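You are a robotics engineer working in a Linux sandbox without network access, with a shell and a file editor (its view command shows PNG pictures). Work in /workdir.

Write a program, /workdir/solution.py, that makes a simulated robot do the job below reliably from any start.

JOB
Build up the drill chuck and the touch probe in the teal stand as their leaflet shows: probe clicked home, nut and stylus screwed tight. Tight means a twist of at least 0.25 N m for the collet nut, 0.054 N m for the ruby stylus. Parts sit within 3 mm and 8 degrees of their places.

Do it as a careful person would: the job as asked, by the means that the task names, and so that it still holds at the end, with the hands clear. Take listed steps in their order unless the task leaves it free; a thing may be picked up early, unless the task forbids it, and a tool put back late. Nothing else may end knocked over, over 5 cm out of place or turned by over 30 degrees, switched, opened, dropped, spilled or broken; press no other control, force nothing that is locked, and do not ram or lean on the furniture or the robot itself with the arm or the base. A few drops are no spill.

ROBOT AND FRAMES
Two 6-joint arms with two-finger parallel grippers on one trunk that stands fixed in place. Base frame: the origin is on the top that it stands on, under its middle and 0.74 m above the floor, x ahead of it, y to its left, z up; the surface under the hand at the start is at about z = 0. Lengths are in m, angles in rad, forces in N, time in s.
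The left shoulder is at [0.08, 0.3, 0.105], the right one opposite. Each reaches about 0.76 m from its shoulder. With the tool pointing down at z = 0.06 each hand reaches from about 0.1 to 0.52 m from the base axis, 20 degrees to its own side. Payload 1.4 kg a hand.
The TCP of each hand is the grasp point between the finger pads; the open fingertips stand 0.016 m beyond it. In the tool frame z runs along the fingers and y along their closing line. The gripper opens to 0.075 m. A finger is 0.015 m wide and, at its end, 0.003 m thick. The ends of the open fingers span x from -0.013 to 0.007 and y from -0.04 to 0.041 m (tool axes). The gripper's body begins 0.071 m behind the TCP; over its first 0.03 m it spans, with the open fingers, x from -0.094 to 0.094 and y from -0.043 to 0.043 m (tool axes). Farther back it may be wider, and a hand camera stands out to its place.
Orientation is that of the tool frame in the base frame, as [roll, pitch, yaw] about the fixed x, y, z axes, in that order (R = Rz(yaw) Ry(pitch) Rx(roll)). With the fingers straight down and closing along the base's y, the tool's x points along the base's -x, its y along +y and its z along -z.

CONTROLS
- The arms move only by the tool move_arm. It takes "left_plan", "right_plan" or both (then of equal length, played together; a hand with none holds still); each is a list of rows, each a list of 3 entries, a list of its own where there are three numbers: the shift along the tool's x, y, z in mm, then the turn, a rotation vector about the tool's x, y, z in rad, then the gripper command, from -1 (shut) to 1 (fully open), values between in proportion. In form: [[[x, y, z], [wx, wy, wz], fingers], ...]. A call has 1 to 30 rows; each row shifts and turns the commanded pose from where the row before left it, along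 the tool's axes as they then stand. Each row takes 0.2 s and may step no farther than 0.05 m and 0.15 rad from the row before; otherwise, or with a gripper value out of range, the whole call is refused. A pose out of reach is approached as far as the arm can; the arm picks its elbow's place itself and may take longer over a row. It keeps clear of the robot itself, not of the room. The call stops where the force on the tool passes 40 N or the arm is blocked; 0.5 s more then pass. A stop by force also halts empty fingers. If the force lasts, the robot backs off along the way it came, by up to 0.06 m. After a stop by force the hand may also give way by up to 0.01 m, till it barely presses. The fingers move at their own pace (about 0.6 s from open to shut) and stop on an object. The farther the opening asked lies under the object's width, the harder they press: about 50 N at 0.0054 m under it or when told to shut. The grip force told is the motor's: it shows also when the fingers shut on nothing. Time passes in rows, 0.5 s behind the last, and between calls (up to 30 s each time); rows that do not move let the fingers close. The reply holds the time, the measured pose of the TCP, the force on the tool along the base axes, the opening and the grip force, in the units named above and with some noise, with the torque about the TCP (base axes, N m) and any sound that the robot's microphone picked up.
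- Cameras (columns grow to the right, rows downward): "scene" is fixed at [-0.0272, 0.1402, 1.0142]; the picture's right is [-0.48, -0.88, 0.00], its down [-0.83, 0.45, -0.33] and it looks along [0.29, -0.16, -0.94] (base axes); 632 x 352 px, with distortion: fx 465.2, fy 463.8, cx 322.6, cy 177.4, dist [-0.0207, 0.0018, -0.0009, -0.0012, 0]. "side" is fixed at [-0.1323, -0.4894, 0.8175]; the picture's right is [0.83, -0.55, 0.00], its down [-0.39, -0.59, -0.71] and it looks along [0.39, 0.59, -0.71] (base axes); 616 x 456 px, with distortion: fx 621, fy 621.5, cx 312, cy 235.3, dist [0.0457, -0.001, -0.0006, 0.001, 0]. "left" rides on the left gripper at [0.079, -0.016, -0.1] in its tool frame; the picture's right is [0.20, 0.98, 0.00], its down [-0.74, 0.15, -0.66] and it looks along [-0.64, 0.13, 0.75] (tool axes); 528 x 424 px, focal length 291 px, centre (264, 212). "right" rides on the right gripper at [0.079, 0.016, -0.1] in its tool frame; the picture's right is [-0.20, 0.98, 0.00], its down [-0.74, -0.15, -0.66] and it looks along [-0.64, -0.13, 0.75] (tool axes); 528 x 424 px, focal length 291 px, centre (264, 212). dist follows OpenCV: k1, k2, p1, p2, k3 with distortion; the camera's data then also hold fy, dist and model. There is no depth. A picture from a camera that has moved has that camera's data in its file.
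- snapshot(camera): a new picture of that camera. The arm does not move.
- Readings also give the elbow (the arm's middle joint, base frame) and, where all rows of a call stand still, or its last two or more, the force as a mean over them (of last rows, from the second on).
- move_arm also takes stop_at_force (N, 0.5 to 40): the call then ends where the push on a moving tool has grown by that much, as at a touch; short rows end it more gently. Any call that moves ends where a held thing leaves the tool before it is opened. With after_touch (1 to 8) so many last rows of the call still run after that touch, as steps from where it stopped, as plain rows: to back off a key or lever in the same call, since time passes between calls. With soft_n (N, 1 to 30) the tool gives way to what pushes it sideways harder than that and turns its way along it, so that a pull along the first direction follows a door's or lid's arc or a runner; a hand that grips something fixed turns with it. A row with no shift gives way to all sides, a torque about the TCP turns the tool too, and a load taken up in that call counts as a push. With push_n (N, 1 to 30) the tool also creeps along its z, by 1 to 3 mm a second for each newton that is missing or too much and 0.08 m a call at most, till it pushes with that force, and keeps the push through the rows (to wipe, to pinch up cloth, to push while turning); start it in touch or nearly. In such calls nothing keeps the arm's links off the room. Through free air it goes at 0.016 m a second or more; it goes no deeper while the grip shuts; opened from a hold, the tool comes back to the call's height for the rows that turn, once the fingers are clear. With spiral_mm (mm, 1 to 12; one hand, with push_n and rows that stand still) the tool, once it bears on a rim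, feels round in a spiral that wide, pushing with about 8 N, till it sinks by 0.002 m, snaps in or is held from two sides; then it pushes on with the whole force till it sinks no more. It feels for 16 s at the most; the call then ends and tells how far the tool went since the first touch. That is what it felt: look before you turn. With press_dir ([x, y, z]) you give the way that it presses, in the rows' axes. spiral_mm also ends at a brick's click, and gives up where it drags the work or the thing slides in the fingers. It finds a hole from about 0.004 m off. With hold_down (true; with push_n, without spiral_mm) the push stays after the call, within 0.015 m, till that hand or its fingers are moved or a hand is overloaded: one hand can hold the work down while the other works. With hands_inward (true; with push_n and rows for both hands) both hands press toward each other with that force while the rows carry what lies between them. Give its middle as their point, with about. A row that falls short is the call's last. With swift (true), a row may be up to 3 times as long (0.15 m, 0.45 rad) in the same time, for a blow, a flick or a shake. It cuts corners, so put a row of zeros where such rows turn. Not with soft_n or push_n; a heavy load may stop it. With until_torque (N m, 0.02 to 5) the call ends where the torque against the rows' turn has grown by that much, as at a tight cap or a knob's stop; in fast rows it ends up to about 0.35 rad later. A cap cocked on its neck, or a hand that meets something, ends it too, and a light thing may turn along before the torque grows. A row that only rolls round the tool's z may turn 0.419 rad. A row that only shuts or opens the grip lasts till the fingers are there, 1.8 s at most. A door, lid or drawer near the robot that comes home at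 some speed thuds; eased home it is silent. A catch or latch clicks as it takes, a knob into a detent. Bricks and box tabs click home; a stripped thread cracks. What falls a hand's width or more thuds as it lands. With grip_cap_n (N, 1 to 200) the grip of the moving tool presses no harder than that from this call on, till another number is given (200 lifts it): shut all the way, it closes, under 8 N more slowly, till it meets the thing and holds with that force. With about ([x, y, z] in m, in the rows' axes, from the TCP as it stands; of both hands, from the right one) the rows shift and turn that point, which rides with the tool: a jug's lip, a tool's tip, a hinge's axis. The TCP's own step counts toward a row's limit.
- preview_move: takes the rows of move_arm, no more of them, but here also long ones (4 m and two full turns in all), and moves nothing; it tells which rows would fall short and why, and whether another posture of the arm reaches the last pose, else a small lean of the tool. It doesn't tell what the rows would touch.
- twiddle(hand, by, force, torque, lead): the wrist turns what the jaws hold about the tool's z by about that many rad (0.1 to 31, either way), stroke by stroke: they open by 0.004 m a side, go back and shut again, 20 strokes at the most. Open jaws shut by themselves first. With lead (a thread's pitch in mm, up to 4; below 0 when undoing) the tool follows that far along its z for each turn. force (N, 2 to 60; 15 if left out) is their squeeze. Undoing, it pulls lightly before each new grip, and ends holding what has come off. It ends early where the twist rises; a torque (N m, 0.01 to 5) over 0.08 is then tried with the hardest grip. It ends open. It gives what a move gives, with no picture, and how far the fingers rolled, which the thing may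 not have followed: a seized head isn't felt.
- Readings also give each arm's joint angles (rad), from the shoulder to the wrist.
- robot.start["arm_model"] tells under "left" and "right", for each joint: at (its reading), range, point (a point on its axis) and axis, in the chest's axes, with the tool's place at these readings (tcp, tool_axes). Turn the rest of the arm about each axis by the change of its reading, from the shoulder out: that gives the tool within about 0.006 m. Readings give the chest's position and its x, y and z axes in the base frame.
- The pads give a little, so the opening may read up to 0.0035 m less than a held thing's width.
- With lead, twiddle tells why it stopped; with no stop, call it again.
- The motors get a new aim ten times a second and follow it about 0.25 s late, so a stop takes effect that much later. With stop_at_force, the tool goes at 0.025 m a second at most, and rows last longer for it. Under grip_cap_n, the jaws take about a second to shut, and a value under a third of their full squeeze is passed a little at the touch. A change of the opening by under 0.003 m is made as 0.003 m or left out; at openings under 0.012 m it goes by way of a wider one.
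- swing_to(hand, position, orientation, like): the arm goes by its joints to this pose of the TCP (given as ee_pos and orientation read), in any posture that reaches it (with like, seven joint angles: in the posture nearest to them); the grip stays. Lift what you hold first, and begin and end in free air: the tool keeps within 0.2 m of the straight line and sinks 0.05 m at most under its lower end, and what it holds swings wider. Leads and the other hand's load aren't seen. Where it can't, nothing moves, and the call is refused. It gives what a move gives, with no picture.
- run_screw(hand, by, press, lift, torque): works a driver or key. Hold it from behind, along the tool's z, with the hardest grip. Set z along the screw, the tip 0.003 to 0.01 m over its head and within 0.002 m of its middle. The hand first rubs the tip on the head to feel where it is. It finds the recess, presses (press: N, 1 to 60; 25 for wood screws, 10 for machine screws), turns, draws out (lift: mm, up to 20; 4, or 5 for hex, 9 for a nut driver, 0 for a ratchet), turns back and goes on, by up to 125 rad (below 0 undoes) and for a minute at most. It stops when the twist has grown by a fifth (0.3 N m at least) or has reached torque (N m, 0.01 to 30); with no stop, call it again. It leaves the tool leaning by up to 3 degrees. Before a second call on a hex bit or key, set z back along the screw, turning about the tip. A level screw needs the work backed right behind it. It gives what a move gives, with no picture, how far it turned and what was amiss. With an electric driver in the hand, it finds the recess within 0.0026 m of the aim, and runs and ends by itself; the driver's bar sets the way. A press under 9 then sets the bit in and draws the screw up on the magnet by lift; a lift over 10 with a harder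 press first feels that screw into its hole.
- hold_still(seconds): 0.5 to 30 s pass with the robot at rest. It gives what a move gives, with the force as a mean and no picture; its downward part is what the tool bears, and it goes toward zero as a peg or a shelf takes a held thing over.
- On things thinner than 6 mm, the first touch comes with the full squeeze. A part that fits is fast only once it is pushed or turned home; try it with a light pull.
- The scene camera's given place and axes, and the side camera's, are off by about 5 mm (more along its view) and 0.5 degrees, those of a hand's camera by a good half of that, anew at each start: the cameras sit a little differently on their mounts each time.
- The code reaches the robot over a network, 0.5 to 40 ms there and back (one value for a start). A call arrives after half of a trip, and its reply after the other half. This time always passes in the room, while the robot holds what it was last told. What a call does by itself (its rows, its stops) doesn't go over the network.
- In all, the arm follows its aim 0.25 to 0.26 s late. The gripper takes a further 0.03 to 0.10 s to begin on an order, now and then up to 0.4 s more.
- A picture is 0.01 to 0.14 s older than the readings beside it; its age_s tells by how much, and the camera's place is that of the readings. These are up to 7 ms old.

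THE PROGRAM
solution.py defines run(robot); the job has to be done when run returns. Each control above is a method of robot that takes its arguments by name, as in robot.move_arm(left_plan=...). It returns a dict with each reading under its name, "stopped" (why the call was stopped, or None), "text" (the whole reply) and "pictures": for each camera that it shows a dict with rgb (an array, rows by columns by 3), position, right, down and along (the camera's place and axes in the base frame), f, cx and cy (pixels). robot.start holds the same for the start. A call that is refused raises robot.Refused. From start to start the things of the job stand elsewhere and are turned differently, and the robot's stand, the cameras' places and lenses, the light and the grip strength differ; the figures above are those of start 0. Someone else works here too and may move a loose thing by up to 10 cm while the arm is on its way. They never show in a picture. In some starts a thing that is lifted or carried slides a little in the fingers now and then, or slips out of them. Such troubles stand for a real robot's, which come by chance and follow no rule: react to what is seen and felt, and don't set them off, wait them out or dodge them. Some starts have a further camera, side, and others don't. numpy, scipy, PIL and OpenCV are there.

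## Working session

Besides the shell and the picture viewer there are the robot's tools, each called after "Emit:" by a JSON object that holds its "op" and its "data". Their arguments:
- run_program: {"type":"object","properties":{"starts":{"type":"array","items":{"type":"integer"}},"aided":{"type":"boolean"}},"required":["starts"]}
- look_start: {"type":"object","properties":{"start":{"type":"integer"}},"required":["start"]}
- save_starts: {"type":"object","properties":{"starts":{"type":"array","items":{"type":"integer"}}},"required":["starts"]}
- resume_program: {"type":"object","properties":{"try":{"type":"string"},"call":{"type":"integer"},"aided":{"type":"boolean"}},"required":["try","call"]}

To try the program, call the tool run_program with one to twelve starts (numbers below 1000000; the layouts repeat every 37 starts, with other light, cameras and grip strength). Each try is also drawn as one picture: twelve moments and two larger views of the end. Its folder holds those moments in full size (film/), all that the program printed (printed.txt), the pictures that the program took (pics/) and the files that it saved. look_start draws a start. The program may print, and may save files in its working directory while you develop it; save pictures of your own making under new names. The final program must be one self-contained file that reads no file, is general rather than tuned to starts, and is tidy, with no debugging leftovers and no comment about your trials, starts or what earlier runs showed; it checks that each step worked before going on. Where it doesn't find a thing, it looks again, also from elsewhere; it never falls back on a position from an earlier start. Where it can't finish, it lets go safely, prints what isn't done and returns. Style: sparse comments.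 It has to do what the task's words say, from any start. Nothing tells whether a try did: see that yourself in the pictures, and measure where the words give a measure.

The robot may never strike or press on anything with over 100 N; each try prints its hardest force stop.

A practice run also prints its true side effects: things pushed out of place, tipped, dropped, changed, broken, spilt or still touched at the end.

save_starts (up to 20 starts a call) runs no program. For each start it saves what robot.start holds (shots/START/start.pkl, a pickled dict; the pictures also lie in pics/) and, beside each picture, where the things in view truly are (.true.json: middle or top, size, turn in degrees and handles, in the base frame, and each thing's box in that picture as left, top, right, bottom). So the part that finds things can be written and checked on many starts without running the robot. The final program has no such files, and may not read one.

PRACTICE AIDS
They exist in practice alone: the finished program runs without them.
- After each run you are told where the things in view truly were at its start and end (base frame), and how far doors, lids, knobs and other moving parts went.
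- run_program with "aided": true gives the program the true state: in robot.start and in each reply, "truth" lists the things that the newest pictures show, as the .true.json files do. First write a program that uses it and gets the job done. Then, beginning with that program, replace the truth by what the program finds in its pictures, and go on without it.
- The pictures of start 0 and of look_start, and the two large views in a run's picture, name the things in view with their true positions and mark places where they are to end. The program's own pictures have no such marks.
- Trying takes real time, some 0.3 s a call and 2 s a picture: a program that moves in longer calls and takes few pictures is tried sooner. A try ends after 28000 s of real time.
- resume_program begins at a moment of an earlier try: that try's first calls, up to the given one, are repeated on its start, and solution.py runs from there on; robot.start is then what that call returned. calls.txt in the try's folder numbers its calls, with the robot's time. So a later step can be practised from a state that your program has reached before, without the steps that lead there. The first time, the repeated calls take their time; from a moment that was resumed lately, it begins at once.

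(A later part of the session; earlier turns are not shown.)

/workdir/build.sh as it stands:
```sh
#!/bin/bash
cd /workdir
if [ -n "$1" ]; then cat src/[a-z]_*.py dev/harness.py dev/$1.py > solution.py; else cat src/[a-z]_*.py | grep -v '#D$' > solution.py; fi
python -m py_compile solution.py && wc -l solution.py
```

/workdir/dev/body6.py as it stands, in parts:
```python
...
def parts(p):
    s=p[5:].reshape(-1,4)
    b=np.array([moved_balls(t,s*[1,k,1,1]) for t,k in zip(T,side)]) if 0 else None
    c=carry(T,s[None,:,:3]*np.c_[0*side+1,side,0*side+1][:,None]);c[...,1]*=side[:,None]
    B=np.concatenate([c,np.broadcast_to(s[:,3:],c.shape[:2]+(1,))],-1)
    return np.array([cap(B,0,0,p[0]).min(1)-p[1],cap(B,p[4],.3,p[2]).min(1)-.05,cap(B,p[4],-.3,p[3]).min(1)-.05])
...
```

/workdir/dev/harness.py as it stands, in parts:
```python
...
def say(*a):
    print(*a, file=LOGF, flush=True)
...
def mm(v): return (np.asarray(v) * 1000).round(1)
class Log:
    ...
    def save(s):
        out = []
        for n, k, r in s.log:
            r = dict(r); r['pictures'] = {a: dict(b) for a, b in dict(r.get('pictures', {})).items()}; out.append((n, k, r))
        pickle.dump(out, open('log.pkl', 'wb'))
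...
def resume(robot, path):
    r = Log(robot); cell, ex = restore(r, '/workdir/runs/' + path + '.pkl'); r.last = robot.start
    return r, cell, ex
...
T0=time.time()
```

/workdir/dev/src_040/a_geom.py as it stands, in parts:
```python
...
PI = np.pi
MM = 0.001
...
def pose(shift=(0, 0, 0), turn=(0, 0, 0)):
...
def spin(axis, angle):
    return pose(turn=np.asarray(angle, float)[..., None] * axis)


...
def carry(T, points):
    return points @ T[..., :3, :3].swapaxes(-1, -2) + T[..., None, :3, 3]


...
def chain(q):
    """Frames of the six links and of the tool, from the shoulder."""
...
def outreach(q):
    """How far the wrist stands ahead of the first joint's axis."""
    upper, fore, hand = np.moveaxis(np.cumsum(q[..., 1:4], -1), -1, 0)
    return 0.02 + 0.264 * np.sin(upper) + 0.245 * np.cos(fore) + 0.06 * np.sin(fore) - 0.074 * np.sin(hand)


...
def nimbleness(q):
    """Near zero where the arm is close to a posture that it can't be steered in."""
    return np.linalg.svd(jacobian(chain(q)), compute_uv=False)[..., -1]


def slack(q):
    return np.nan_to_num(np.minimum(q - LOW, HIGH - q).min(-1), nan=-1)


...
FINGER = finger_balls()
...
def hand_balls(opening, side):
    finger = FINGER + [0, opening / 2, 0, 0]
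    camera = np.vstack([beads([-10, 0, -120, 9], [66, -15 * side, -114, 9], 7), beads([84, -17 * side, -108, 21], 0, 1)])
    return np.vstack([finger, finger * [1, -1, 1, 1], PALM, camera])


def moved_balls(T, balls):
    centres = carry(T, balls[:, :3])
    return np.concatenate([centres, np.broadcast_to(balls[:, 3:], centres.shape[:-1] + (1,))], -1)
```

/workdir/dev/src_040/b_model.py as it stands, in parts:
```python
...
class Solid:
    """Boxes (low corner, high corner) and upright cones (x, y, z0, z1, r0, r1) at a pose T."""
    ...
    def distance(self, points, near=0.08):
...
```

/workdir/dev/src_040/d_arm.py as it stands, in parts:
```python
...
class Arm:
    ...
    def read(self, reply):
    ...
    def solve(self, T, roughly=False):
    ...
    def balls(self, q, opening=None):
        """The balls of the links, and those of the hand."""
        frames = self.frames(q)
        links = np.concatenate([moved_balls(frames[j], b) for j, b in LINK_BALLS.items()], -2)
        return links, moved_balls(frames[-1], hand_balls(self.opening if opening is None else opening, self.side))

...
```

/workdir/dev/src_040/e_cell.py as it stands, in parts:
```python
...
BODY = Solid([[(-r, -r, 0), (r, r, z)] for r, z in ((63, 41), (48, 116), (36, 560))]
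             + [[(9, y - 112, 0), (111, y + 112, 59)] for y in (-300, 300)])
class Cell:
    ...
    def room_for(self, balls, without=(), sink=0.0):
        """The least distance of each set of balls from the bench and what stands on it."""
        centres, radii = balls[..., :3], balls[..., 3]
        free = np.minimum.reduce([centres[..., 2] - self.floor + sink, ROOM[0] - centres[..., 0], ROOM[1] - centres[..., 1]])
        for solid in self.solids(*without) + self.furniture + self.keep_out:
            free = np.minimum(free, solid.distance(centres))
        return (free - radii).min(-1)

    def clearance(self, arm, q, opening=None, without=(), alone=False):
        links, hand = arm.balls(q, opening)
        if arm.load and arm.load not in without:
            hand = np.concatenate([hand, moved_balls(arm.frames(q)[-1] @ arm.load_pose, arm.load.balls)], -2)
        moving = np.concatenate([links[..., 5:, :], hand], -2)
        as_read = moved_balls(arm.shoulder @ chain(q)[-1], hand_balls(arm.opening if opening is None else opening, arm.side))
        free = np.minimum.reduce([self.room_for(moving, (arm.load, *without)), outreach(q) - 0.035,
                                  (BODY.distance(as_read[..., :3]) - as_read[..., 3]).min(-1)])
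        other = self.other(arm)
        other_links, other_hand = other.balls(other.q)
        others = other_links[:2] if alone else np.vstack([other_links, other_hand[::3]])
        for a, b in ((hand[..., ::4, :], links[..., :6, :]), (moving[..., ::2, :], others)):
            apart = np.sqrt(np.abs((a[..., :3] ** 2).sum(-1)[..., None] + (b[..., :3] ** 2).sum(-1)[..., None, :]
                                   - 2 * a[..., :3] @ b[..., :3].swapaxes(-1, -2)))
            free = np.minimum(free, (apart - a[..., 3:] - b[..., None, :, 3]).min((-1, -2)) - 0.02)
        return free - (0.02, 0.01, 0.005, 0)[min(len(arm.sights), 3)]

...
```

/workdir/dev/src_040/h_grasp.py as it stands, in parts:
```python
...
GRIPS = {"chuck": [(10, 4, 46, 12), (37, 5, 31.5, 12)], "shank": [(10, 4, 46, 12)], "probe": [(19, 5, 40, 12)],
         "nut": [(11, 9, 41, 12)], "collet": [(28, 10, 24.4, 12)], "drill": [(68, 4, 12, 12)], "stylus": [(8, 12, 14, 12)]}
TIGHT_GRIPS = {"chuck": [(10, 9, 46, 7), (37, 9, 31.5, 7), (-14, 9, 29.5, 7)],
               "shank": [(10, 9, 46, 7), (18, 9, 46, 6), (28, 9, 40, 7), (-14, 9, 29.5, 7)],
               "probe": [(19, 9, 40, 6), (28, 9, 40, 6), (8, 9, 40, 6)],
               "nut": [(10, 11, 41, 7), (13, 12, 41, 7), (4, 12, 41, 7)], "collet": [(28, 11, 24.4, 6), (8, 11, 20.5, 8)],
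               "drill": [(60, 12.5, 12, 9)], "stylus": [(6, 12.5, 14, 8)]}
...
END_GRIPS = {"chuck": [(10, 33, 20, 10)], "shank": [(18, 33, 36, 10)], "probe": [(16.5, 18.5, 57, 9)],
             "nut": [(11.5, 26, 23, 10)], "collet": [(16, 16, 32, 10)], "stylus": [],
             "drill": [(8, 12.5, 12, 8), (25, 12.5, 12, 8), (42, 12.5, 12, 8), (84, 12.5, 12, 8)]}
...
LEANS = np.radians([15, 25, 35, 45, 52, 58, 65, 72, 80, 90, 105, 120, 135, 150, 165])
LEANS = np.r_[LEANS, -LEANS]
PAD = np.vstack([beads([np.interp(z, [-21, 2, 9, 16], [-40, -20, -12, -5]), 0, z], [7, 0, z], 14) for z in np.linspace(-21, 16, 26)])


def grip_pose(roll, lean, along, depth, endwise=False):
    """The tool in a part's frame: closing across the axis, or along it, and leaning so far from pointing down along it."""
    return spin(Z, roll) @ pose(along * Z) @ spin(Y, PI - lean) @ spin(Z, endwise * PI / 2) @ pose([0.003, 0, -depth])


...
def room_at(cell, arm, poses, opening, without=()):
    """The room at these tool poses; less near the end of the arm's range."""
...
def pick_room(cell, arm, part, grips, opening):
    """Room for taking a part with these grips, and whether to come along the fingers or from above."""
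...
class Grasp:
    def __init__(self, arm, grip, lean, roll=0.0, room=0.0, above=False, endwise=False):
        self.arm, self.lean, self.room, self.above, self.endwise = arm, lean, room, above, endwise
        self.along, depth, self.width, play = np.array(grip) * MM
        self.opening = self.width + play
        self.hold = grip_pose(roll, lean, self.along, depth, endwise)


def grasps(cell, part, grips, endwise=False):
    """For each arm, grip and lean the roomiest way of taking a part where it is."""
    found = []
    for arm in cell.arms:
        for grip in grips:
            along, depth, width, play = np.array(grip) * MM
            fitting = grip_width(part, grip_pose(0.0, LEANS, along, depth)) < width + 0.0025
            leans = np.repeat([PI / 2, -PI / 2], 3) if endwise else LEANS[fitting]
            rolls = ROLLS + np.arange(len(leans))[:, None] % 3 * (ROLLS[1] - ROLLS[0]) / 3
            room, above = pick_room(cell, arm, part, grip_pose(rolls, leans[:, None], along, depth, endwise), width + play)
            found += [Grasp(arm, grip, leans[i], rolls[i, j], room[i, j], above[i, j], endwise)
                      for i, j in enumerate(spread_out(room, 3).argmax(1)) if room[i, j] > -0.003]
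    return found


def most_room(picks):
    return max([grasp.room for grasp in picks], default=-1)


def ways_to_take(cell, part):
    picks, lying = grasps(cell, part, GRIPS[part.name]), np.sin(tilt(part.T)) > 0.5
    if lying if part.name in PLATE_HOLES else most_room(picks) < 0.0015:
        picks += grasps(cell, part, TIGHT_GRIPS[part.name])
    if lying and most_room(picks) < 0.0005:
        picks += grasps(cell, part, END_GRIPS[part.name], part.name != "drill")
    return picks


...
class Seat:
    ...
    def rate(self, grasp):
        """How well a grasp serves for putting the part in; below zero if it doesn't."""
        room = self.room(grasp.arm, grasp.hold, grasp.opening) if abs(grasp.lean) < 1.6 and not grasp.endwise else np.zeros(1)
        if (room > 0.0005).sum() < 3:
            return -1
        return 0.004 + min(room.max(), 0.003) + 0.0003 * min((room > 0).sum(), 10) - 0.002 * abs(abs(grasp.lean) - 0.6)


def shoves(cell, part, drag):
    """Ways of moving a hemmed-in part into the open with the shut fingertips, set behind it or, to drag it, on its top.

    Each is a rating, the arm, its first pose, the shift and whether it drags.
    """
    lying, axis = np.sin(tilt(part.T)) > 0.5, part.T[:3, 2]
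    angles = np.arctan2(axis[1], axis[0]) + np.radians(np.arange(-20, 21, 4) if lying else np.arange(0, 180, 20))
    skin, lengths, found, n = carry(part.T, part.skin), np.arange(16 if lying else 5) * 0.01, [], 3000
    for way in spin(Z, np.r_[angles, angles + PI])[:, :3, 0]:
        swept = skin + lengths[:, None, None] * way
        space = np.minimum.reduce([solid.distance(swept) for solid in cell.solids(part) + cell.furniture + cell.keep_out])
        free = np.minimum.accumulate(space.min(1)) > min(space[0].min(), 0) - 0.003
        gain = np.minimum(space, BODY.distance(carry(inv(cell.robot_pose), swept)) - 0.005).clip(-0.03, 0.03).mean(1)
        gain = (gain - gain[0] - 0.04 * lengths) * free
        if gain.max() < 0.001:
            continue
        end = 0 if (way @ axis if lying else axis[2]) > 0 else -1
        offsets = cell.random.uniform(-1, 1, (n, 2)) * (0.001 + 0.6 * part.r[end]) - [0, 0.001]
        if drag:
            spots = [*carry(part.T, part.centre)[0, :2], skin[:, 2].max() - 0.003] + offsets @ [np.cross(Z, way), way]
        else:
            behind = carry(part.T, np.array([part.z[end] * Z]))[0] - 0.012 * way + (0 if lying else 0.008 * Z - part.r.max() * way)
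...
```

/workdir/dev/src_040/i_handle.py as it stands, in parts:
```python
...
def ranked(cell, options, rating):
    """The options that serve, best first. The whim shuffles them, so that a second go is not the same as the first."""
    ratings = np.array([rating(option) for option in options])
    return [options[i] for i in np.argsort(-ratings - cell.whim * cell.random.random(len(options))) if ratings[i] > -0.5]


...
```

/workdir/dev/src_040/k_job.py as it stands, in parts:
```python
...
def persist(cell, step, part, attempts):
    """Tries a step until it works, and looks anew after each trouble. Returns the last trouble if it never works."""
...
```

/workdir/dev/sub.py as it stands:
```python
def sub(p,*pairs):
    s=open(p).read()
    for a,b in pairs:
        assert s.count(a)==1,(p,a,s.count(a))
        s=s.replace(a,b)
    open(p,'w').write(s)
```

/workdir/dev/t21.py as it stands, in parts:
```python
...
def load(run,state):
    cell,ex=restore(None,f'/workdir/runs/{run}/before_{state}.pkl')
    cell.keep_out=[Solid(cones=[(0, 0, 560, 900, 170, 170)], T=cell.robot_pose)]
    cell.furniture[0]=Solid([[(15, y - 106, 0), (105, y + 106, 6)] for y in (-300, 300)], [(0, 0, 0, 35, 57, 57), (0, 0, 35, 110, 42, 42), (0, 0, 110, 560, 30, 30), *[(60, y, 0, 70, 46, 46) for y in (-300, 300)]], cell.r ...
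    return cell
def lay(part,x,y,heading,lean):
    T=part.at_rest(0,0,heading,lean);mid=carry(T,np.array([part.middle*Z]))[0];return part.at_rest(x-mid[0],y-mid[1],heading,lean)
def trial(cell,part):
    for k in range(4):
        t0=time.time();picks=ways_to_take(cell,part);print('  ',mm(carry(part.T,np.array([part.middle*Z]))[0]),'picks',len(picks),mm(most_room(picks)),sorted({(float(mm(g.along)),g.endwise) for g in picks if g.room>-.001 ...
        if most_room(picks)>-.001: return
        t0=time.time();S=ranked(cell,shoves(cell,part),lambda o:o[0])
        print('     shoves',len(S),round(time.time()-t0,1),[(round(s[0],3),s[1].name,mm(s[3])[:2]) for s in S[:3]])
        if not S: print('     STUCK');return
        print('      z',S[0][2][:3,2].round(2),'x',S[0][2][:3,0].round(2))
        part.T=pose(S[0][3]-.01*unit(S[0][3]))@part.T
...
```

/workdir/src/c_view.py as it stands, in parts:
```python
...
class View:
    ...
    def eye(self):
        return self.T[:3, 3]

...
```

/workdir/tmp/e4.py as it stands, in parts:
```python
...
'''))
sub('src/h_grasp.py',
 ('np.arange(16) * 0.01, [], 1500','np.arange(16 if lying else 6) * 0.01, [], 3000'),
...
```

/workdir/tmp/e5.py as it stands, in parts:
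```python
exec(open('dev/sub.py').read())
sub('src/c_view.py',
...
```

```bash
cd /workdir && cat > dev/t33.py <<'E'
__name__='x';exec(open('/workdir/dev/t21.py').read())
import sys
for run in ('040_start62','039_start25'):
  cell=load(run,'collet');p=cell.parts['collet']
  print(run,mm(carry(inv(cell.robot_pose),p.T[None,:3,3])))
  R=np.radians(np.arange(-180,180,4))
  for arm in cell.arms:
    for cant in (0,17,-17,25,-25,33,-33):
        along,depth,play=26,11,10
        L=np.radians(np.arange(-70,71,7))
        H=spin(Z,R[None,:])@pose(along*MM*Z)@spin(X,np.radians(cant))@spin(Y,PI-L[:,None])@pose([.003,0,-depth*MM])
        T=(p.T@H).reshape(-1,4,4);op=.0244+play*MM+abs(cant)*.0002
        room=room_at(cell,arm,T,op,(p,));i=room.argmax();q=arm.solve(T[i])
        if room[i]<-.5: print(arm.name,cant,'none');continue
        as_read = moved_balls(arm.shoulder @ chain(q)[-1], hand_balls(op, arm.side))
        links,hand=arm.balls(q,op)
        d=BODY.distance(as_read[..., :3]) - as_read[..., 3]
        print(arm.name,cant,mm(room[i]),T[i][:3,2].round(2),T[i][:3,0].round(2),'body',mm(d.min()),d.argmin(),'world',mm(cell.room_for(hand,(p,))),'read tcp',mm((arm.shoulder@chain(q)[-1])[:3,3]),'true',mm(T[i][:3,3]+[.257,.0705,0]),q.round(2))
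E
python dev/t33.py
```

```text
040_start62 [[ 115.3 -232.9    0.3]]
left 0 -14.0 [-0.65 -0.38 -0.65] [ 0.57  0.33 -0.76] body -14.0 42 world -2.3 read tcp [ 121.2 -228.3   45. ] true [ 124.6 -228.2   31.2] [-1.26  0.91 -0.6  -0.58 -0.89 -1.19]
left 17 -8.5 [-0.76 -0.36 -0.53] [ 0.6  -0.1  -0.79] body -8.5 46 world -5.3 read tcp [ 123.8 -229.5   43.7] true [ 125.9 -229.7   29.8] [-1.22  0.92 -0.54 -0.55 -1.06 -1.7 ]
left -17 -9.2 [-0.25 -0.28 -0.93] [-0.97  0.1   0.23] body -9.2 3 world 3.4 read tcp [ 113.3 -233.2   51.4] true [ 115.6 -230.    37.2] [-1.28  0.97 -0.75 -0.45 -0.39  1.3 ]
left 25 -9.0 [-0.75 -0.43 -0.51] [ 0.63 -0.2  -0.75] body -9.0 46 world -7.2 read tcp [ 123.6 -228.8   43.4] true [ 125.8 -229.2   29.6] [-1.21  0.8  -0.29 -0.83 -1.08 -1.69]
left -25 -8.5 [-0.48 -0.36 -0.8 ] [-0.88  0.23  0.43] body -7.8 3 world -8.5 read tcp [ 117.3 -231.2   52.1] true [ 118.4 -228.7   36.4] [-1.21  0.99 -0.67 -0.55 -0.68  1.19]
left 33 -6.8 [-0.62 -0.39 -0.69] [ 0.78 -0.39 -0.48] body -6.6 58 world -0.3 read tcp [ 122.3 -230.5   45. ] true [ 124.8 -230.3   32.4] [-1.27  0.74 -0.28 -0.76 -0.84 -1.99]
left -33 -7.2 [-0.33 -0.48 -0.81] [-0.93  0.3   0.2 ] body -7.2 40 world -7.2 read tcp [ 114.6 -229.6   51.2] true [ 116.5 -227.2   35.9] [-1.24  0.78 -0.32 -0.9  -0.54  1.16]
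right 0 -9.9 [-0.24 -0.01 -0.97] [-0.97 -0.04  0.24] body -9.9 3 world 11.8 read tcp [ 111.1 -225.7   36.7] true [ 115.5 -233.3   37.7] [ 0.49 -0.38  0.97 -0.42  0.13 -0.46]
right 17 -23.0 [-0.54 -0.03 -0.84] [ 0.73 -0.51 -0.45] body -20.7 8 world 11.6 read tcp [ 116.7 -225.8   32.7] true [ 123.8 -234.5   34.2] [ 0.69 -0.31  0.93 -0.2   0.36  1.98]
right -17 -13.1 [-0.35 -0.29 -0.89] [-0.94  0.07  0.34] body -13.1 3 world -0.5 read tcp [ 109.3 -221.7   32.7] true [ 116.7 -230.    37.1] [ 0.66 -0.09  0.86 -0.37  0.02 -0.7 ]
right 25 -19.7 [-0.67 -0.02 -0.74] [ 0.59 -0.62 -0.52] body -19.7 8 world 2.0 read tcp [ 117.5 -228.    29.3] true [ 124.9 -235.    32.9] [ 0.59 -0.11  0.88 -0.17  0.4   2.  ]
right -25 -14.6 [-0.34 -0.41 -0.85] [-0.94  0.12  0.33] body -14.6 41 world -0.5 read tcp [ 107.8 -220.2   31. ] true [ 116.7 -228.5   36.6] [ 0.75  0.01  0.82 -0.33 -0.04 -0.83]
right 33 -18.9 [-0.45 -0.5  -0.74] [ 0.89 -0.22 -0.39] body -18.9 8 world 6.7 read tcp [ 110.3 -219.5   28.2] true [ 123.4 -228.5   33.2] [ 1.08 -0.    0.82 -0.15  0.2   2.  ]
right -33 -15.4 [-0.18 -0.55 -0.81] [-0.98  0.03  0.2 ] body -15.4 41 world -0.2 read tcp [ 103.7 -218.    29.8] true [ 114.8 -227.2   35.9] [ 0.95  0.04  0.8  -0.3  -0.14 -0.98]
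039_start25 [[ 123.6 -232.     0.5]]
left 0 -12.4 [-0.67 -0.35 -0.66] [ 0.58  0.3  -0.75] body -12.4 42 world -1.7 read tcp [ 122.4 -229.3   44.4] true [ 124.9 -228.5   31.5] [-1.26  0.96 -0.7  -0.49 -0.9  -1.26]
left 17 -8.4 [-0.75 -0.38 -0.54] [ 0.61 -0.08 -0.79] body -8.4 46 world -6.9 read tcp [ 124.4 -229.7   43.2] true [ 125.9 -229.3   30. ] [-1.22  0.88 -0.48 -0.63 -1.05 -1.65]
left -17 -8.5 [-0.26 -0.27 -0.93] [-0.96  0.14  0.23] body -8.5 41 world 2.7 read tcp [ 114.  -233.3   50.7] true [ 115.8 -229.9   37.4] [-1.28  1.   -0.82 -0.4  -0.39  1.25]
left 25 -8.7 [-0.65 -0.36 -0.67] [ 0.76 -0.24 -0.6 ] body -8.1 50 world -8.7 read tcp [ 123.1 -230.7   44.3] true [ 125.2 -230.1   32.1] [-1.27  0.81 -0.42 -0.64 -0.87 -1.83]
left -25 -7.5 [-0.47 -0.37 -0.8 ] [-0.88  0.2   0.42] body -7.5 3 world -6.7 read tcp [ 117.9 -231.1   51.3] true [ 118.4 -228.6   36.6] [-1.21  0.96 -0.61 -0.6  -0.67  1.21]
left 33 -7.1 [-0.6  -0.4  -0.69] [ 0.79 -0.37 -0.48] body -7.1 58 world 0.4 read tcp [ 122.8 -230.6   44.5] true [ 124.9 -230.    32.6] [-1.28  0.72 -0.25 -0.81 -0.83 -1.95]
left -33 -6.8 [-0.39 -0.48 -0.78] [-0.92  0.27  0.3 ] body -6.8 3 world -6.1 read tcp [ 116.4 -229.3   50.7] true [ 117.4 -227.2   36. ] [-1.22  0.81 -0.33 -0.9  -0.62  1.2 ]
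right 0 -10.1 [-0.24 -0.   -0.97] [-0.97  0.01  0.24] body -10.1 41 world 12.4 read tcp [ 111.1 -225.1   36.9] true [ 115.6 -233.3   37.9] [ 0.48 -0.39  0.98 -0.42  0.14 -0.48]
right 17 -19.7 [-0.26  0.47 -0.85] [-0.82  0.36  0.45] body -17.6 49 world -11.8 read tcp [ 113.7 -238.7   34.6] true [ 116.2 -237.4   37.2] [-0.27 -0.31  1.09 -0.41  0.42 -0.15]
right -17 -13.6 [-0.24 -0.28 -0.93] [-0.97  0.08  0.23] body -13.6 41 world 4.3 read tcp [ 108.  -220.1   34.1] true [ 115.6 -229.9   37.4] [ 0.73 -0.19  0.89 -0.37 -0.02 -0.79]
right 25 -19.8 [-0.54 -0.27 -0.8 ] [ 0.82 -0.38 -0.42] body -19.8 8 world 9.5 read tcp [ 114.  -221.7   30.5] true [ 124.2 -231.5   34.1] [ 0.89 -0.14  0.86 -0.18  0.28  2.  ]
right -25 -14.5 [-0.44 -0.4  -0.8 ] [-0.89  0.14  0.42] body -14.5 3 world -2.5 read tcp [ 108.6 -220.5   30.4] true [ 118.  -228.4   36.6] [ 0.69  0.11  0.79 -0.31 -0.   -0.76]
right 33 -19.1 [-0.67 -0.27 -0.69] [ 0.7  -0.53 -0.48] body -19.1 8 world 1.1 read tcp [ 114.9 -223.8   27.5] true [ 125.4 -231.9   32.6] [ 0.79  0.06  0.8  -0.13  0.32  1.99]
right -33 -15.0 [-0.17 -0.56 -0.81] [-0.98  0.    0.2 ] body -15.0 41 world -2.9 read tcp [ 103.3 -217.5   30.1] true [ 114.7 -227.2   36.1] [ 0.97  0.05  0.8  -0.3  -0.15 -0.97]
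```

```bash
cd /workdir && cp -r src dev/src_041 && grep -n "endwise" src/*.py dev/x*.py | cut -c1-170; python - <<'E'
exec(open('dev/sub.py').read())
sub('src/h_grasp.py',
("""PAD = np.vstack(""","""# The fingers close across the part's axis, or along it, or, right beside the robot's body, with just the pads' edges on the part.
PLAIN, ENDWISE, EDGEWISE = np.eye(4), spin(Z, PI / 2), pose(-0.012 * X)
PAD = np.vstack("""),
("""def grip_pose(roll, lean, along, depth, endwise=False):
    \"\"\"The tool in a part's frame: closing across the axis, or along it, and leaning so far from pointing down along it.\"\"\"
    return spin(Z, roll) @ pose(along * Z) @ spin(Y, PI - lean) @ spin(Z, endwise * PI / 2) @ pose([0.003, 0, -depth])
""","""def grip_pose(roll, lean, along, depth, manner=PLAIN):
    \"\"\"The tool in a part's frame, leaning so far from pointing down along the part's axis.\"\"\"
    return spin(Z, roll) @ pose(along * Z) @ spin(Y, PI - lean) @ manner @ pose([0.003, 0, -depth])
"""),
("above=False, endwise=False):\n        self.arm, self.lean, self.room, self.above, self.endwise = arm, lean, room, above, endwise",
 "above=False, manner=PLAIN):\n        self.arm, self.lean, self.room, self.above, self.manner = arm, lean, room, above, manner"),
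("self.along, depth, endwise)","self.along, depth, manner)"),
("def grasps(cell, part, grips, endwise=False):","def grasps(cell, part, grips, manner=PLAIN):"),
("3) if endwise else LEANS[fitting]","3) if manner is ENDWISE else LEANS[fitting]"),
("along, depth, endwise), width + play)","along, depth, manner), width + play)"),
("above[i, j], endwise)","above[i, j], manner)"),
("""        picks += grasps(cell, part, END_GRIPS[part.name], part.name != "drill")
""","""        picks += grasps(cell, part, END_GRIPS[part.name], PLAIN if part.name == "drill" else ENDWISE)
    elif part.name == "collet" and most_room(picks) < 0.0005:
        picks += grasps(cell, part, GRIPS["collet"] + TIGHT_GRIPS["collet"][:1], EDGEWISE)
"""),
("and not grasp.endwise else","and grasp.manner is PLAIN else"),
("""        gain = np.minimum(space, BODY.distance(carry(inv(cell.robot_pose), swept)) - 0.005).clip(-0.03, 0.03).mean(1)
""","""        gain = np.minimum(space, CRAMPED.distance(carry(inv(cell.robot_pose), swept)) - 0.005).clip(-0.03, 0.03).mean(1)
"""),
("""def shoves(cell""","""CRAMPED = Solid(BODY.boxes / MM, [(60, y, -100, 100, 100, 100) for y in (-300, 300)])  # where the hands hardly get


def shoves(cell"""))
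E
sed -i 's/g\.endwise/g.manner is ENDWISE/' dev/t21.py
cat > dev/t33.py <<'E'
__name__='x';exec(open('/workdir/dev/t21.py').read())
for run in ('040_start62','039_start25'):
  cell=load(run,'collet');p=cell.parts['collet']
  for off in (.010,.012,.014):
    EDGEWISE[0,3]=-off
    t0=time.time();P=ways_to_take(cell,p)
    print(run,off,round(time.time()-t0,1),[(g.arm.name,float(mm(g.room)),round(np.degrees(g.lean)),float(mm(g.opening)),bool(g.above),g.manner is EDGEWISE) for g in P])
  for drag in (False,True):
    t0=time.time();S=ranked(cell,shoves(cell,p,drag),lambda o:o[0]);print(' ',drag,len(S),round(time.time()-t0,1))
    for s in S[:3]: print('    ',round(s[0],4),s[1].name,mm(s[3]),s[2][:3,2].round(2),s[2][:3,0].round(2))
E
python dev/t33.py
```

```text
src/h_grasp.py:24:def grip_pose(roll, lean, along, depth, endwise=False):
src/h_grasp.py:26:    return spin(Z, roll) @ pose(along * Z) @ spin(Y, PI - lean) @ spin(Z, endwise * PI / 2) @ pose([0.003, 0, -depth])
src/h_grasp.py:76:    def __init__(self, arm, grip, lean, roll=0.0, room=0.0, above=False, endwise=False):
src/h_grasp.py:77:        self.arm, self.lean, self.room, self.above, self.endwise = arm, lean, room, above, endwise
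src/h_grasp.py:80:        self.hold = grip_pose(roll, lean, self.along, depth, endwise)
src/h_grasp.py:83:def grasps(cell, part, grips, endwise=False):
src/h_grasp.py:90:            leans = np.repeat([PI / 2, -PI / 2], 3) if endwise else LEANS[fitting]
src/h_grasp.py:92:            room, above = pick_room(cell, arm, part, grip_pose(rolls, leans[:, None], along, depth, endwise), width + play)
src/h_grasp.py:93:            found += [Grasp(arm, grip, leans[i], rolls[i, j], room[i, j], above[i, j], endwise)
src/h_grasp.py:147:        room = self.room(grasp.arm, grasp.hold, grasp.opening) if abs(grasp.lean) < 1.6 and not grasp.endwise else np.zeros(1)
040_start62 0.01 0.5 []
040_start62 0.012 0.5 []
040_start62 0.014 0.6 []
  False 0 5.4
  True 1 6.6
     0.0203 right [17.1 47.   0. ] [-0.25  0.07 -0.97] [-0.96  0.14  0.25]
039_start25 0.01 0.6 [('right', -2.0, -25, 30.4, False, True)]
039_start25 0.012 0.7 [('right', -3.0, -25, 36.4, False, True), ('right', -2.9, -15, 30.4, False, True)]
039_start25 0.014 0.6 [('right', -1.3, -15, 30.4, False, True)]
  False 1 5.6
     -0.0028 left [-11.8  27.6   0. ] [-0.39 -0.62 -0.68] [-0.12  0.77 -0.63]
  True 1 7.1
     0.0201 right [14.5 47.8  0. ] [-0.21  0.05 -0.98] [-0.95  0.23  0.22]
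```

```bash
cd /workdir && cat > dev/t33.py <<'E'
__name__='x';exec(open('/workdir/dev/t21.py').read())
for run in ('040_start62','039_start25'):
  cell=load(run,'collet');p=cell.parts['collet'];arm=cell.arms[1]
  R=np.radians(np.arange(-180,180,2.))
  for off in (.010,.012,.014):
   for along,depth in ((28,11),(28,8)):
    out=[]
    for lean in (-5,-10,-15,-20,-25,-30):
        H=grip_pose(R,np.radians(lean),along*MM,depth*MM,pose(-off*X));op=.0304
        T=p.T@H
        room=room_at(cell,arm,T,op,(p,));i=room.argmax()
        if room[i]<-.5: out.append((lean,None));continue
        q=arm.solve(T[i])
        as_read = moved_balls(arm.shoulder @ chain(q)[-1], hand_balls(op, arm.side))
        d=BODY.distance(as_read[..., :3]) - as_read[..., 3]
        out.append((lean,float(mm(room[i])),float(mm(d.min())),int(d.argmin()),int((room>room[i]-.001).sum()),float(mm(pick_room(cell,arm,p,H,op)[0].max()))))
    print(run,off,depth,out)
print(FINGER[:12]*1000)
E
python dev/t33.py
```

```text
040_start62 0.01 11 [(-5, -5.0, -0.6, 61, 2, -1000.0), (-10, -0.9, -0.6, 49, 2, -1000.0), (-15, -0.7, -0.7, 41, 3, -1000.0), (-20, -1.5, -1.5, 41, 3, -1000.0), (-25, -2.3, -2.3, 41, 4, -1000.0), (-30, -8.0, -2.6, 3, 23, -1000.0)]
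040_start62 0.01 8 [(-5, -5.8, -0.9, 61, 2, -1000.0), (-10, -1.6, -1.2, 49, 1, -1000.0), (-15, -1.6, -1.6, 41, 4, -1000.0), (-20, -2.5, -2.5, 41, 4, -1000.0), (-25, -3.3, -3.3, 41, 3, -1000.0), (-30, -10.5, -10.5, 41, 28, -1000.0)]
040_start62 0.012 11 [(-5, -4.3, 0.9, 61, 2, -1000.0), (-10, 0.2, 1.4, 49, 2, -1000.0), (-15, 0.8, 0.8, 41, 3, -1000.0), (-20, -1.0, 0.0, 41, 7, -1000.0), (-25, -3.4, -0.1, 41, 3, -3.6), (-30, -8.9, -8.2, 41, 26, -1000.0)]
040_start62 0.012 8 [(-5, -4.9, 0.6, 61, 1, -1000.0), (-10, -1.1, 0.3, 49, 2, -1000.0), (-15, -0.0, -0.0, 41, 4, -1000.0), (-20, -1.7, -0.6, 41, 2, -1000.0), (-25, -4.0, -2.2, 41, 6, -1000.0), (-30, -11.5, -9.8, 41, 30, -1000.0)]
040_start62 0.014 11 [(-5, -3.3, 2.9, 61, 2, -1000.0), (-10, 1.3, 2.9, 49, 1, -1000.0), (-15, 1.8, 2.4, 41, 5, -3.5), (-20, -2.2, 2.3, 41, 13, -2.8), (-25, -4.8, 2.1, 41, 3, -1000.0), (-30, -9.9, -6.8, 41, 28, -1000.0)]
040_start62 0.014 8 [(-5, -4.3, 2.0, 61, 2, -1000.0), (-10, -0.1, 2.4, 49, 2, -1000.0), (-15, -0.4, 1.9, 41, 7, -3.7), (-20, -3.2, 1.6, 41, 2, -3.2), (-25, -4.9, -0.0, 41, 5, -1000.0), (-30, -12.5, -8.5, 41, 31, -1000.0)]
039_start25 0.01 11 [(-5, -1.9, -0.8, 61, 2, -1000.0), (-10, 0.0, 0.0, 49, 3, -2.9), (-15, -0.2, -0.2, 41, 3, -2.1), (-20, -1.0, -1.0, 41, 4, -1.8), (-25, -1.7, -1.7, 3, 5, -1.7), (-30, -7.3, -2.7, 3, 21, -1000.0)]
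039_start25 0.01 8 [(-5, -2.7, -1.1, 61, 2, -1000.0), (-10, -1.0, -1.0, 49, 4, -3.3), (-15, -1.1, -1.1, 41, 3, -2.1), (-20, -2.1, -2.1, 41, 4, -2.1), (-25, -3.1, -3.1, 3, 5, -3.1), (-30, -9.9, -4.3, 3, 27, -1000.0)]
039_start25 0.012 11 [(-5, -1.3, 0.6, 61, 2, -3.5), (-10, 1.6, 1.6, 49, 3, -1.6), (-15, 1.3, 1.3, 41, 3, -1.1), (-20, -0.1, 0.5, 41, 5, -0.6), (-25, -2.9, -0.0, 41, 3, -2.9), (-30, -8.2, -8.1, 41, 28, -1000.0)]
039_start25 0.012 8 [(-5, -1.8, 0.3, 61, 1, -4.0), (-10, 0.5, 0.5, 49, 4, -2.5), (-15, 0.5, 0.5, 41, 4, -1.2), (-20, -0.8, -0.1, 41, 3, -0.8), (-25, -3.6, -2.1, 41, 8, -3.6), (-30, -10.8, -10.1, 41, 32, -1000.0)]
039_start25 0.014 11 [(-5, -0.1, 2.7, 61, 2, -2.2), (-10, 3.1, 3.1, 49, 3, -0.8), (-15, 2.4, 2.9, 41, 5, 0.1), (-20, -1.3, 2.8, 41, 14, -1.3), (-25, -4.8, 1.8, 41, 3, -1000.0), (-30, -9.2, -7.1, 41, 30, -1000.0)]
039_start25 0.014 8 [(-5, -1.2, 1.8, 61, 2, -3.3), (-10, 2.1, 2.1, 49, 3, -1.6), (-15, 0.4, 2.5, 41, 5, -0.4), (-20, -2.5, 1.8, 41, 3, -2.5), (-25, -4.5, 0.1, 41, 5, -1000.0), (-30, -11.8, -8.8, 41, 33, -1000.0)]
[[ -4.       2.      14.       2.    ]
 [ -1.       2.      14.       2.    ]
 [  2.       2.      14.       2.    ]
 [  5.       2.      14.       2.    ]
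 [ -9.       2.5     10.       2.5   ]
 [ -4.3333   2.5     10.       2.5   ]
 [  0.3333   2.5     10.       2.5   ]
 [  5.       2.5     10.       2.5   ]
 [-14.       3.5      5.       3.5   ]
 [ -7.6667   3.5      5.       3.5   ]
 [ -1.3333   3.5      5.       3.5   ]
 [  5.       3.5      5.       3.5   ]]
```

```bash
cd /workdir && cat > dev/t33.py <<'E'
__name__='x';exec(open('/workdir/dev/t21.py').read())
for run in ('040_start62','039_start25'):
  cell=load(run,'collet');p=cell.parts['collet'];x0,y0=p.T[:2,3]
  for h in (-20,0,15,30,45,60,75,90,105):
    out=[]
    for d in (13,20,26):
        a=np.radians(h);p.T=lay(p,x0+d*MM*np.cos(a),y0+d*MM*np.sin(a),a,np.radians(84))
        P=ways_to_take(cell,p);b=max(P,key=lambda g:g.room,default=None)
        out.append(b and (b.arm.name,float(mm(b.room)),round(np.degrees(b.lean)),float(mm(b.along)),b.manner is ENDWISE,len(P)))
    print(run,h,out)
E
python dev/t33.py
```

```text
040_start62 -20 [None, None, None]
040_start62 0 [None, ('left', -3.0, 90, 8.0, False, 1), ('left', -2.9, 90, 8.0, False, 1)]
040_start62 15 [None, None, None]
040_start62 30 [None, None, None]
040_start62 45 [None, None, None]
040_start62 60 [None, None, None]
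040_start62 75 [None, None, None]
040_start62 90 [None, None, None]
040_start62 105 [None, None, None]
039_start25 -20 [None, None, None]
039_start25 0 [('left', -2.8, 105, 28.0, False, 1), ('left', -2.9, 90, 8.0, False, 1), ('right', -2.5, 90, 8.0, False, 2)]
039_start25 15 [None, None, None]
039_start25 30 [None, None, None]
039_start25 45 [None, None, None]
039_start25 60 [None, None, None]
039_start25 75 [None, None, None]
039_start25 90 [None, None, None]
039_start25 105 [None, None, None]
```

```bash
cd /workdir && cat > dev/t33.py <<'E'
__name__='x';exec(open('/workdir/dev/t21.py').read())
def terms(cell,arm,T,op,p):
    q=arm.solve(T);links,hand=arm.balls(q,op)
    as_read = moved_balls(arm.shoulder @ chain(q)[-1], hand_balls(op, arm.side))
    a,b=hand[::4],links[:6]
    own=(norm(a[:,None,:3]-b[None,:,:3],axis=-1)-a[:,3:]-b[None,:,3])
    moving=np.concatenate([links[5:],hand])
    return dict(body=mm((BODY.distance(as_read[..., :3]) - as_read[..., 3]).min()),own=mm(own.min()-.02),who=np.unravel_index(own.argmin(),own.shape),world=mm(cell.room_for(moving,(p,))),out=mm(outreach(q)-.035),slack=mm((slack(q)-.02)/10),nim=mm((nimbleness(q)-.05)/3),q=q.round(2))
if __name__=='x':
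 for run in ('040_start62',):
  cell=load(run,'collet');p=cell.parts['collet'];arm=cell.arms[1]
  R=np.radians(np.arange(-180,180,2.))
  for lean in (-10,-15,-20,-25):
        H=grip_pose(R,np.radians(lean),.028,.011,pose(-.012*X));op=.0304
        T=p.T@H
        room=room_at(cell,arm,T,op,(p,));T=T[room.argmax()]
        for d in (0*Z,.025*Z,.05*Z,-.05*T[:3,2],.03*X+.01*Z):
            print(lean,mm(d),*['%s=%s'%kv for kv in terms(cell,arm,pose(d)@T,op,p).items()])
E
python dev/t33.py | sed 's/np.int64//g'
```

```text
-10 [0. 0. 0.] body=1.4 own=0.2 who=((27), (1)) world=7.6 out=107.3 slack=35.3 nim=16.3 q=[ 0.43 -0.43  0.98 -0.44  0.11 -0.51]
-10 [ 0.  0. 25.] body=1.7 own=-3.4 who=((16), (1)) world=25.7 out=107.6 slack=23.7 nim=16.3 q=[ 0.43 -0.46  0.89 -0.33  0.11 -0.51]
-10 [ 0.  0. 50.] body=13.1 own=-7.5 who=((14), (1)) world=28.4 out=107.8 slack=13.1 nim=16.4 q=[ 0.43 -0.48  0.8  -0.22  0.11 -0.51]
-10 [ 8.7 -0.5 49.2] body=17.0 own=-0.2 who=((14), (1)) world=34.7 out=115.5 slack=14.8 nim=18.2 q=[ 0.4  -0.44  0.78 -0.24  0.11 -0.48]
-10 [30.  0. 10.] body=32.1 own=5.1 who=((27), (2)) world=-0.2 out=135.0 slack=35.3 nim=22.7 q=[ 0.36 -0.32  0.87 -0.44  0.1  -0.44]
-15 [0. 0. 0.] body=0.8 own=1.5 who=((27), (2)) world=3.1 out=118.0 slack=35.0 nim=18.6 q=[ 0.37 -0.34  0.96 -0.44  0.14 -0.47]
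-15 [ 0.  0. 25.] body=1.1 own=-1.5 who=((16), (1)) world=24.3 out=118.3 slack=23.1 nim=18.7 q=[ 0.37 -0.38  0.88 -0.32  0.14 -0.47]
-15 [ 0.  0. 50.] body=11.5 own=-7.1 who=((14), (1)) world=27.6 out=118.6 slack=12.1 nim=18.8 q=[ 0.37 -0.4   0.79 -0.21  0.14 -0.47]
-15 [13.  -1.3 48.3] body=18.0 own=3.8 who=((12), (1)) world=36.7 out=130.2 slack=14.5 nim=21.5 q=[ 0.33 -0.34  0.77 -0.23  0.13 -0.44]
-15 [30.  0. 10.] body=31.4 own=8.1 who=((27), (2)) world=-1.4 out=146.3 slack=33.7 nim=25.2 q=[ 0.31 -0.23  0.84 -0.43  0.13 -0.41]
-20 [0. 0. 0.] body=0.0 own=0.4 who=((27), (2)) world=-1.0 out=129.7 slack=34.6 nim=21.2 q=[ 0.33 -0.23  0.94 -0.44  0.17 -0.43]
-20 [ 0.  0. 25.] body=0.4 own=1.2 who=((15), (1)) world=21.1 out=130.0 slack=22.5 nim=21.3 q=[ 0.33 -0.28  0.86 -0.31  0.17 -0.43]
-20 [ 0.  0. 50.] body=10.0 own=-5.8 who=((13), (1)) world=27.3 out=130.3 slack=11.2 nim=21.3 q=[ 0.33 -0.31  0.78 -0.2   0.17 -0.43]
-20 [17.1 -1.7 47. ] body=19.7 own=8.0 who=((12), (1)) world=34.5 out=145.9 slack=14.1 nim=25.0 q=[ 0.29 -0.24  0.74 -0.23  0.16 -0.39]
-20 [30.  0. 10.] body=30.5 own=9.7 who=((27), (2)) world=-3.5 out=158.4 slack=31.9 nim=27.8 q=[ 0.28 -0.13  0.81 -0.41  0.15 -0.38]
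-25 [0. 0. 0.] body=-0.1 own=-2.4 who=((27), (2)) world=-3.4 out=144.1 slack=33.8 nim=24.4 q=[ 0.35 -0.12  0.9  -0.43  0.18 -0.36]
-25 [ 0.  0. 25.] body=0.2 own=-0.7 who=((27), (3)) world=18.6 out=144.4 slack=21.7 nim=24.5 q=[ 0.34 -0.17  0.83 -0.31  0.18 -0.36]
-25 [ 0.  0. 50.] body=8.6 own=-4.0 who=((12), (1)) world=28.0 out=144.6 slack=10.3 nim=24.6 q=[ 0.34 -0.21  0.76 -0.19  0.18 -0.36]
-25 [21.2 -0.6 45.3] body=22.5 own=6.4 who=((27), (3)) world=30.3 out=164.4 slack=13.4 nim=29.2 q=[ 0.3  -0.12  0.71 -0.22  0.17 -0.32]
-25 [30.  0. 10.] body=30.4 own=6.0 who=((27), (3)) world=-5.5 out=172.6 slack=29.5 nim=31.0 q=[ 0.29 -0.02  0.77 -0.39  0.16 -0.32]
```

```bash
cd /workdir && python - <<'E'
exec(open('dev/sub.py').read())
sub('src/h_grasp.py',
("""# The fingers close across the part's axis, or along it, or, right beside the robot's body, with just the pads' edges on the part.
PLAIN, ENDWISE, EDGEWISE = np.eye(4), spin(Z, PI / 2), pose(-0.012 * X)
""","""PLAIN, ENDWISE = np.eye(4), spin(Z, PI / 2)  # the fingers close across the part's axis, or along it
"""),
("""    elif part.name == "collet" and most_room(picks) < 0.0005:
        picks += grasps(cell, part, GRIPS["collet"] + TIGHT_GRIPS["collet"][:1], EDGEWISE)
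""","""    for aside in (0.007, 0.010, 0.0115, 0.013) if part.name == "collet" and not lying else ():
        if most_room(picks) < 0.0005:  # right beside the robot's body, only the pads' edges get to it
            picks += grasps(cell, part, TIGHT_GRIPS["collet"][:1], pose(-aside * X))
"""))
sub('src/e_cell.py',
("""        for a, b in ((hand[..., ::4, :], links[..., :6, :]), (moving[..., ::2, :], others)):""",
"""        for a, b, margin in ((hand[..., ::4, :], links[..., :6, :], 0.013), (moving[..., ::2, :], others, 0.02)):"""),
(""".min((-1, -2)) - 0.02)""",""".min((-1, -2)) - margin)"""))
E
cat > dev/t34.py <<'E'
__name__='x';exec(open('/workdir/dev/t21.py').read())
for run in ('040_start62','039_start25'):
  cell=load(run,'collet');p=cell.parts['collet']
  t0=time.time();P=ways_to_take(cell,p)
  print(run,round(time.time()-t0,1),[(g.arm.name,float(mm(g.room)),round(np.degrees(g.lean)),float(mm(g.opening)),bool(g.above),float(mm(g.manner[0,3]))) for g in P])
E
python dev/t34.py; ls dev/x*.py; cat dev/x5.py; sed -n 230,240p runs/040_start62/calls.txt | cut -c1-150
```

```text
040_start62 0.8 [('right', -0.4, -15, 30.4, False, -10.0), ('right', -1.3, -25, 30.4, False, -10.0), ('right', 1.1, -15, 30.4, False, -11.5), ('right', -2.8, -25, 30.4, False, -11.5)]
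039_start25 1.0 [('right', -1.0, -15, 30.4, False, -10.0), ('right', -2.0, -25, 30.4, False, -10.0), ('right', 0.4, -15, 30.4, False, -11.5), ('right', -2.6, -25, 30.4, False, -11.5), ('right', 1.9, -15, 30.4, False, -13.0)]
dev/x0.py
dev/x1.py
dev/x2.py
dev/x3.py
dev/x4.py
dev/x5.py
dev/x6.py
dev/x7.py
def run(robot):
    r=Log(robot);cell=Cell(r)
    for arm in cell.arms: arm.follow(arm.rows_through([arm.q - [0, 0.3, 0, 0, 0, 0]]))
    for arm,h in zip(cell.arms,(0.55,-0.55)): arm.follow(arm.rows_through([RESTING + [h, 0, 0, 0, 0, 0]]))
    cell.ask('hold_still',seconds=.5)
    rng=np.random.default_rng(1);out=[]
    for arm in cell.arms:
        arm.errors=0*USUAL
        n=0
        while n<260:
            p=rng.uniform([-.06,-.25,.0],[.2,.25,.0]);z=unit(rng.normal(size=3)*.45-Z)
            T=frame(p,z,rng.normal(size=3))
            qs=arm.solve(pose(np.linspace(.13,0.01,21)[:,None]*Z)@T)
            if slack(qs).min()<.03 or nimbleness(qs).min()<.05: continue
            path=np.vstack([np.linspace(arm.command,qs[0],10)[:-1],qs])
            links,hand=arm.balls(path[:10]);b=np.concatenate([links[:,5:],hand],1)
            if (np.hypot(b[...,0],b[...,1])-b[...,3]).min()<.02: continue
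            if nimbleness(path).min()<.04: continue
            P=chain(path)[-1];steps=inv(P[:-1])@P[1:]
            rows=[[(s[:3,3]/MM).tolist(),w.tolist(),1.0] for s,w in zip(steps,rotvec(steps))]
            n+=1
            try: rep=r.preview_move(**{arm.name+'_plan':rows})
            except robot.Refused as e: say('refused',e);continue
            out.append((arm.name,path,rep['text']))
    pickle.dump(out,open('prev.pkl','wb'))
230 354.6 s move_arm
231 355.3 s move_arm
232 356.0 s move_arm
233 357.1 s move_arm
234 359.0 s move_arm
235 360.0 s hold_still
236 360.0 s snapshot
237 360.1 s snapshot
238 385.6 s move_arm
239 389.3 s move_arm
240 396.0 s move_arm
```

```bash
cd /workdir && cat > dev/x8.py <<'E'
def run(robot):
    r, cell, ex = resume(robot, '040_start62/before_collet')
    try:
        say(persist(cell, build_in, cell.loose[0], 3))
    finally:
        say('END', r.last['clock'], len(r.log) - 1, round(time.time() - T0)); r.save()
E
./build.sh x8
```

```text
2266 solution.py
```

Emit:
{"op": "resume_program", "data": {"try": "040_start62", "call": 237, "aided": true}}

```text
start 62: the program ran to its end; ended at 510 s after 97 calls; force stops 0; side effects: none; picture: runs/041_start62/film.png
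truly, at the start (base frame, m): collet chuck middle [0.223, 0.311, 0.022], turned 18.0 degrees; gold collet middle [0.116, -0.233, 0.016], turned 11.0 degrees; twist drill middle [0.199, -0.14, 0.052], turned -90.0 degrees; probe shank middle [0.397, -0.038, 0.023], turned 173.0 degrees; collet nut middle [0.262, -0.097, 0.032], turned -91.0 degrees; touch probe middle [0.132, 0.095, 0.02], turned 91.0 degrees; ruby stylus middle [0.261, -0.14, 0.047], turned -90.0 degrees; aluminium billet middle [0.301, -0.3, 0.018], turned -2.0 degrees; brass wedge middle [0.303, -0.219, 0.016], turned -87.0 degrees; leaflet middle [0.514, -0.48, 0.133], turned -90.0 degrees; fixed jaw middle [0.21, -0.302, 0.011], turned -92.0 degrees; sliding jaw middle [0.21, -0.238, 0.011], turned -92.0 degrees; leaflet middle [0.493, 0.129, 0.133], turned -83.0 degrees; aluminium billet middle [0.301, -0.66, 0.018], turned 2.0 degrees
truly, at the end (base frame, m): collet chuck middle [0.257, 0.117, 0.071], turned -92.0 degrees; gold collet middle [0.257, 0.117, 0.124], turned 140.0 degrees; twist drill middle [0.199, -0.14, 0.052], turned -90.0 degrees; probe shank middle [0.257, 0.023, 0.064], turned -90.0 degrees; collet nut middle [0.262, -0.097, 0.032], turned -91.0 degrees; touch probe middle [0.132, 0.095, 0.02], turned 91.0 degrees; ruby stylus middle [0.261, -0.14, 0.047], turned -90.0 degrees; leaflet middle [0.493, 0.129, 0.133], turned -83.0 degrees; brass wedge middle [0.303, -0.219, 0.016], turned -87.0 degrees; sliding jaw middle [0.21, -0.238, 0.011], turned -92.0 degrees; aluminium billet middle [0.301, -0.3, 0.018], turned -2.0 degrees; fixed jaw middle [0.21, -0.302, 0.011], turned -92.0 degrees
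```

```bash
cd /workdir; grep -vE "  low|fit " runs/041_start62/dev.txt | cut -c1-220; ls runs/041_start62
```

```text
  take collet right at 28.0 lean -15.0 room 1.1 True 0.65 [-0.   0.1  0.2 -0.2 -0.2  0. ]
  at tcp [-130.3 -303.7   36.7] miss [ 0.1 -0.4  0.2 -1.8  3.1 -1.3] lag [-1.9  3.   4.9 -3.9  6.9 -4.1] [-1.1  0.7 -1. ] F [ 1.2 -1.  -0.5] open 30.7
  shut tcp [-131.  -303.9   35.9] miss [ 0.8 -0.2  1.   3.7 -5.9 -0.7] lag [-3.7 -7.4  4.1 -3.   7.6 -1.4] [-0.3  0.9 -0.1] F [-0.1 -0.9  0.2] open 23.0
  hold collet True 0.73 [   6.6   -1.     1.3  -10.5 -157.1    4.9]
  put down [-126.9 -236.     0. ] [0. 0. 1.] 18.0
  hold collet True 0.73 [  0.7   2.    0.   61.1 -22.1   0.2]
    collet true [-131.  -242.5   16. ] 0 85.0 mine-true None
 search collet [-0.1269 -0.236   0.    ]
  leaflet [138.3  46.5  -0.5]
  leaflet [ 157.9 -551.5    0.8]
    probe true [-125.    24.5   20. ] 90 91.0 mine-true (array([-0.5,  1.3, -0.2]), 91)
    nut true [   5.  -167.5   32. ] 0 -91.0 mine-true (array([ 0.4, -0.4, -0.5]), 0)
    collet true [-131.  -242.5   16. ] 0 85.0 mine-true (array([ 0.4, -0.9,  0.5]), 0)
    drill true [ -58.  -210.5   52. ] 0 -90.0 mine-true (array([-0.2, -0.4,  0.7]), 1)
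    stylus true [   4.  -210.5   47. ] 0 -90.0 mine-true (array([ 0. , -0.1,  0.3]), 0)
  take collet left at 28.0 lean 35.0 room 6.0 False 0.69 [ 0.6  2.1  0.1  0.   2.1 -0. ]
  at tcp [-124.5 -235.7   36.4] miss [-0.7  0.9 -1.4 -2.3  2.6  2.3] lag [ -0.6 -12.8   6.7  -4.9  -3.9  -0.5] [-0.9 -0.1  4.2] F [-1.   4.1 -1.7] open 36.0
  shut tcp [-124.7 -235.2   37.2] miss [-0.4  0.5 -2.2 -0.4  1.6  0.5] lag [-1.2 -8.5  2.3 -2.2 -3.3 -4.5] [-0.8 -0.6  3.4] F [-1.8  1.   0.1] open 22.8
  hold collet False 0.72 [-0.8 -0.4 -2.3 -6.6 10.3 -0.1]
  hold collet True 0.77 [-0.1  0.7  0.2 -0.2  2.1  0. ]
  host 0.61 [ 0.   0.1  0.  -1.7  1.  -0. ]
  sight 3 0.74 [ 0.2 -1.5 -0.3 -5.9 10.6  0.1]
    collet true [  0.   46.5 157. ] 1 138.0 mine-true (array([-0. ,  0.7,  0.3]), 1)
  host 0.6 [ 0.1  0.1 -0.   1.2  1.1 -0. ]
  sight 2 0.73 [-0.2  0.9  0.1  1.2 -0.6  0. ]
    collet true [  0.   46.5 148. ] 0 138.0 mine-true (array([-0.3,  1.6,  0.7]), 0)
  hover tcp [ -2.3  55.7 169.1] miss [-0.2 -0.2 -0.2  0.2  2.5  0.7] lag [-3.6  2.9 -2.5 -4.3  5.   1.9] [ 1.2 -1.   0.3] F [0.3 1.  0.3] open 22.8
  height 111.3
  standing 2 [(np.float64(0.73), np.float64(108.5)), (np.float64(0.74), np.float64(108.6))] [ -0.3  47.3 108.6] [ 4.7 -4.6]
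    collet true [  0.   46.5 124. ] 0 140.0 mine-true (array([-0.2,  0.7,  0.5]), 0)
None
END 509.6 97 385
001_take_collet.jpg
002_hold_collet.jpg
003_hold_collet.jpg
004_laid_collet.jpg
005_take_collet.jpg
006_hold_collet.jpg
007_hold_collet.jpg
008_sight_collet0.jpg
009_sight_collet1.jpg
010_sight_collet2.jpg
011_sight_collet0.jpg
012_sight_collet1.jpg
013_stand_collet0.jpg
014_stand_collet1.jpg
calls.txt
dev.txt
film
film.png
log.pkl
pics
printed.txt
solution.py
```

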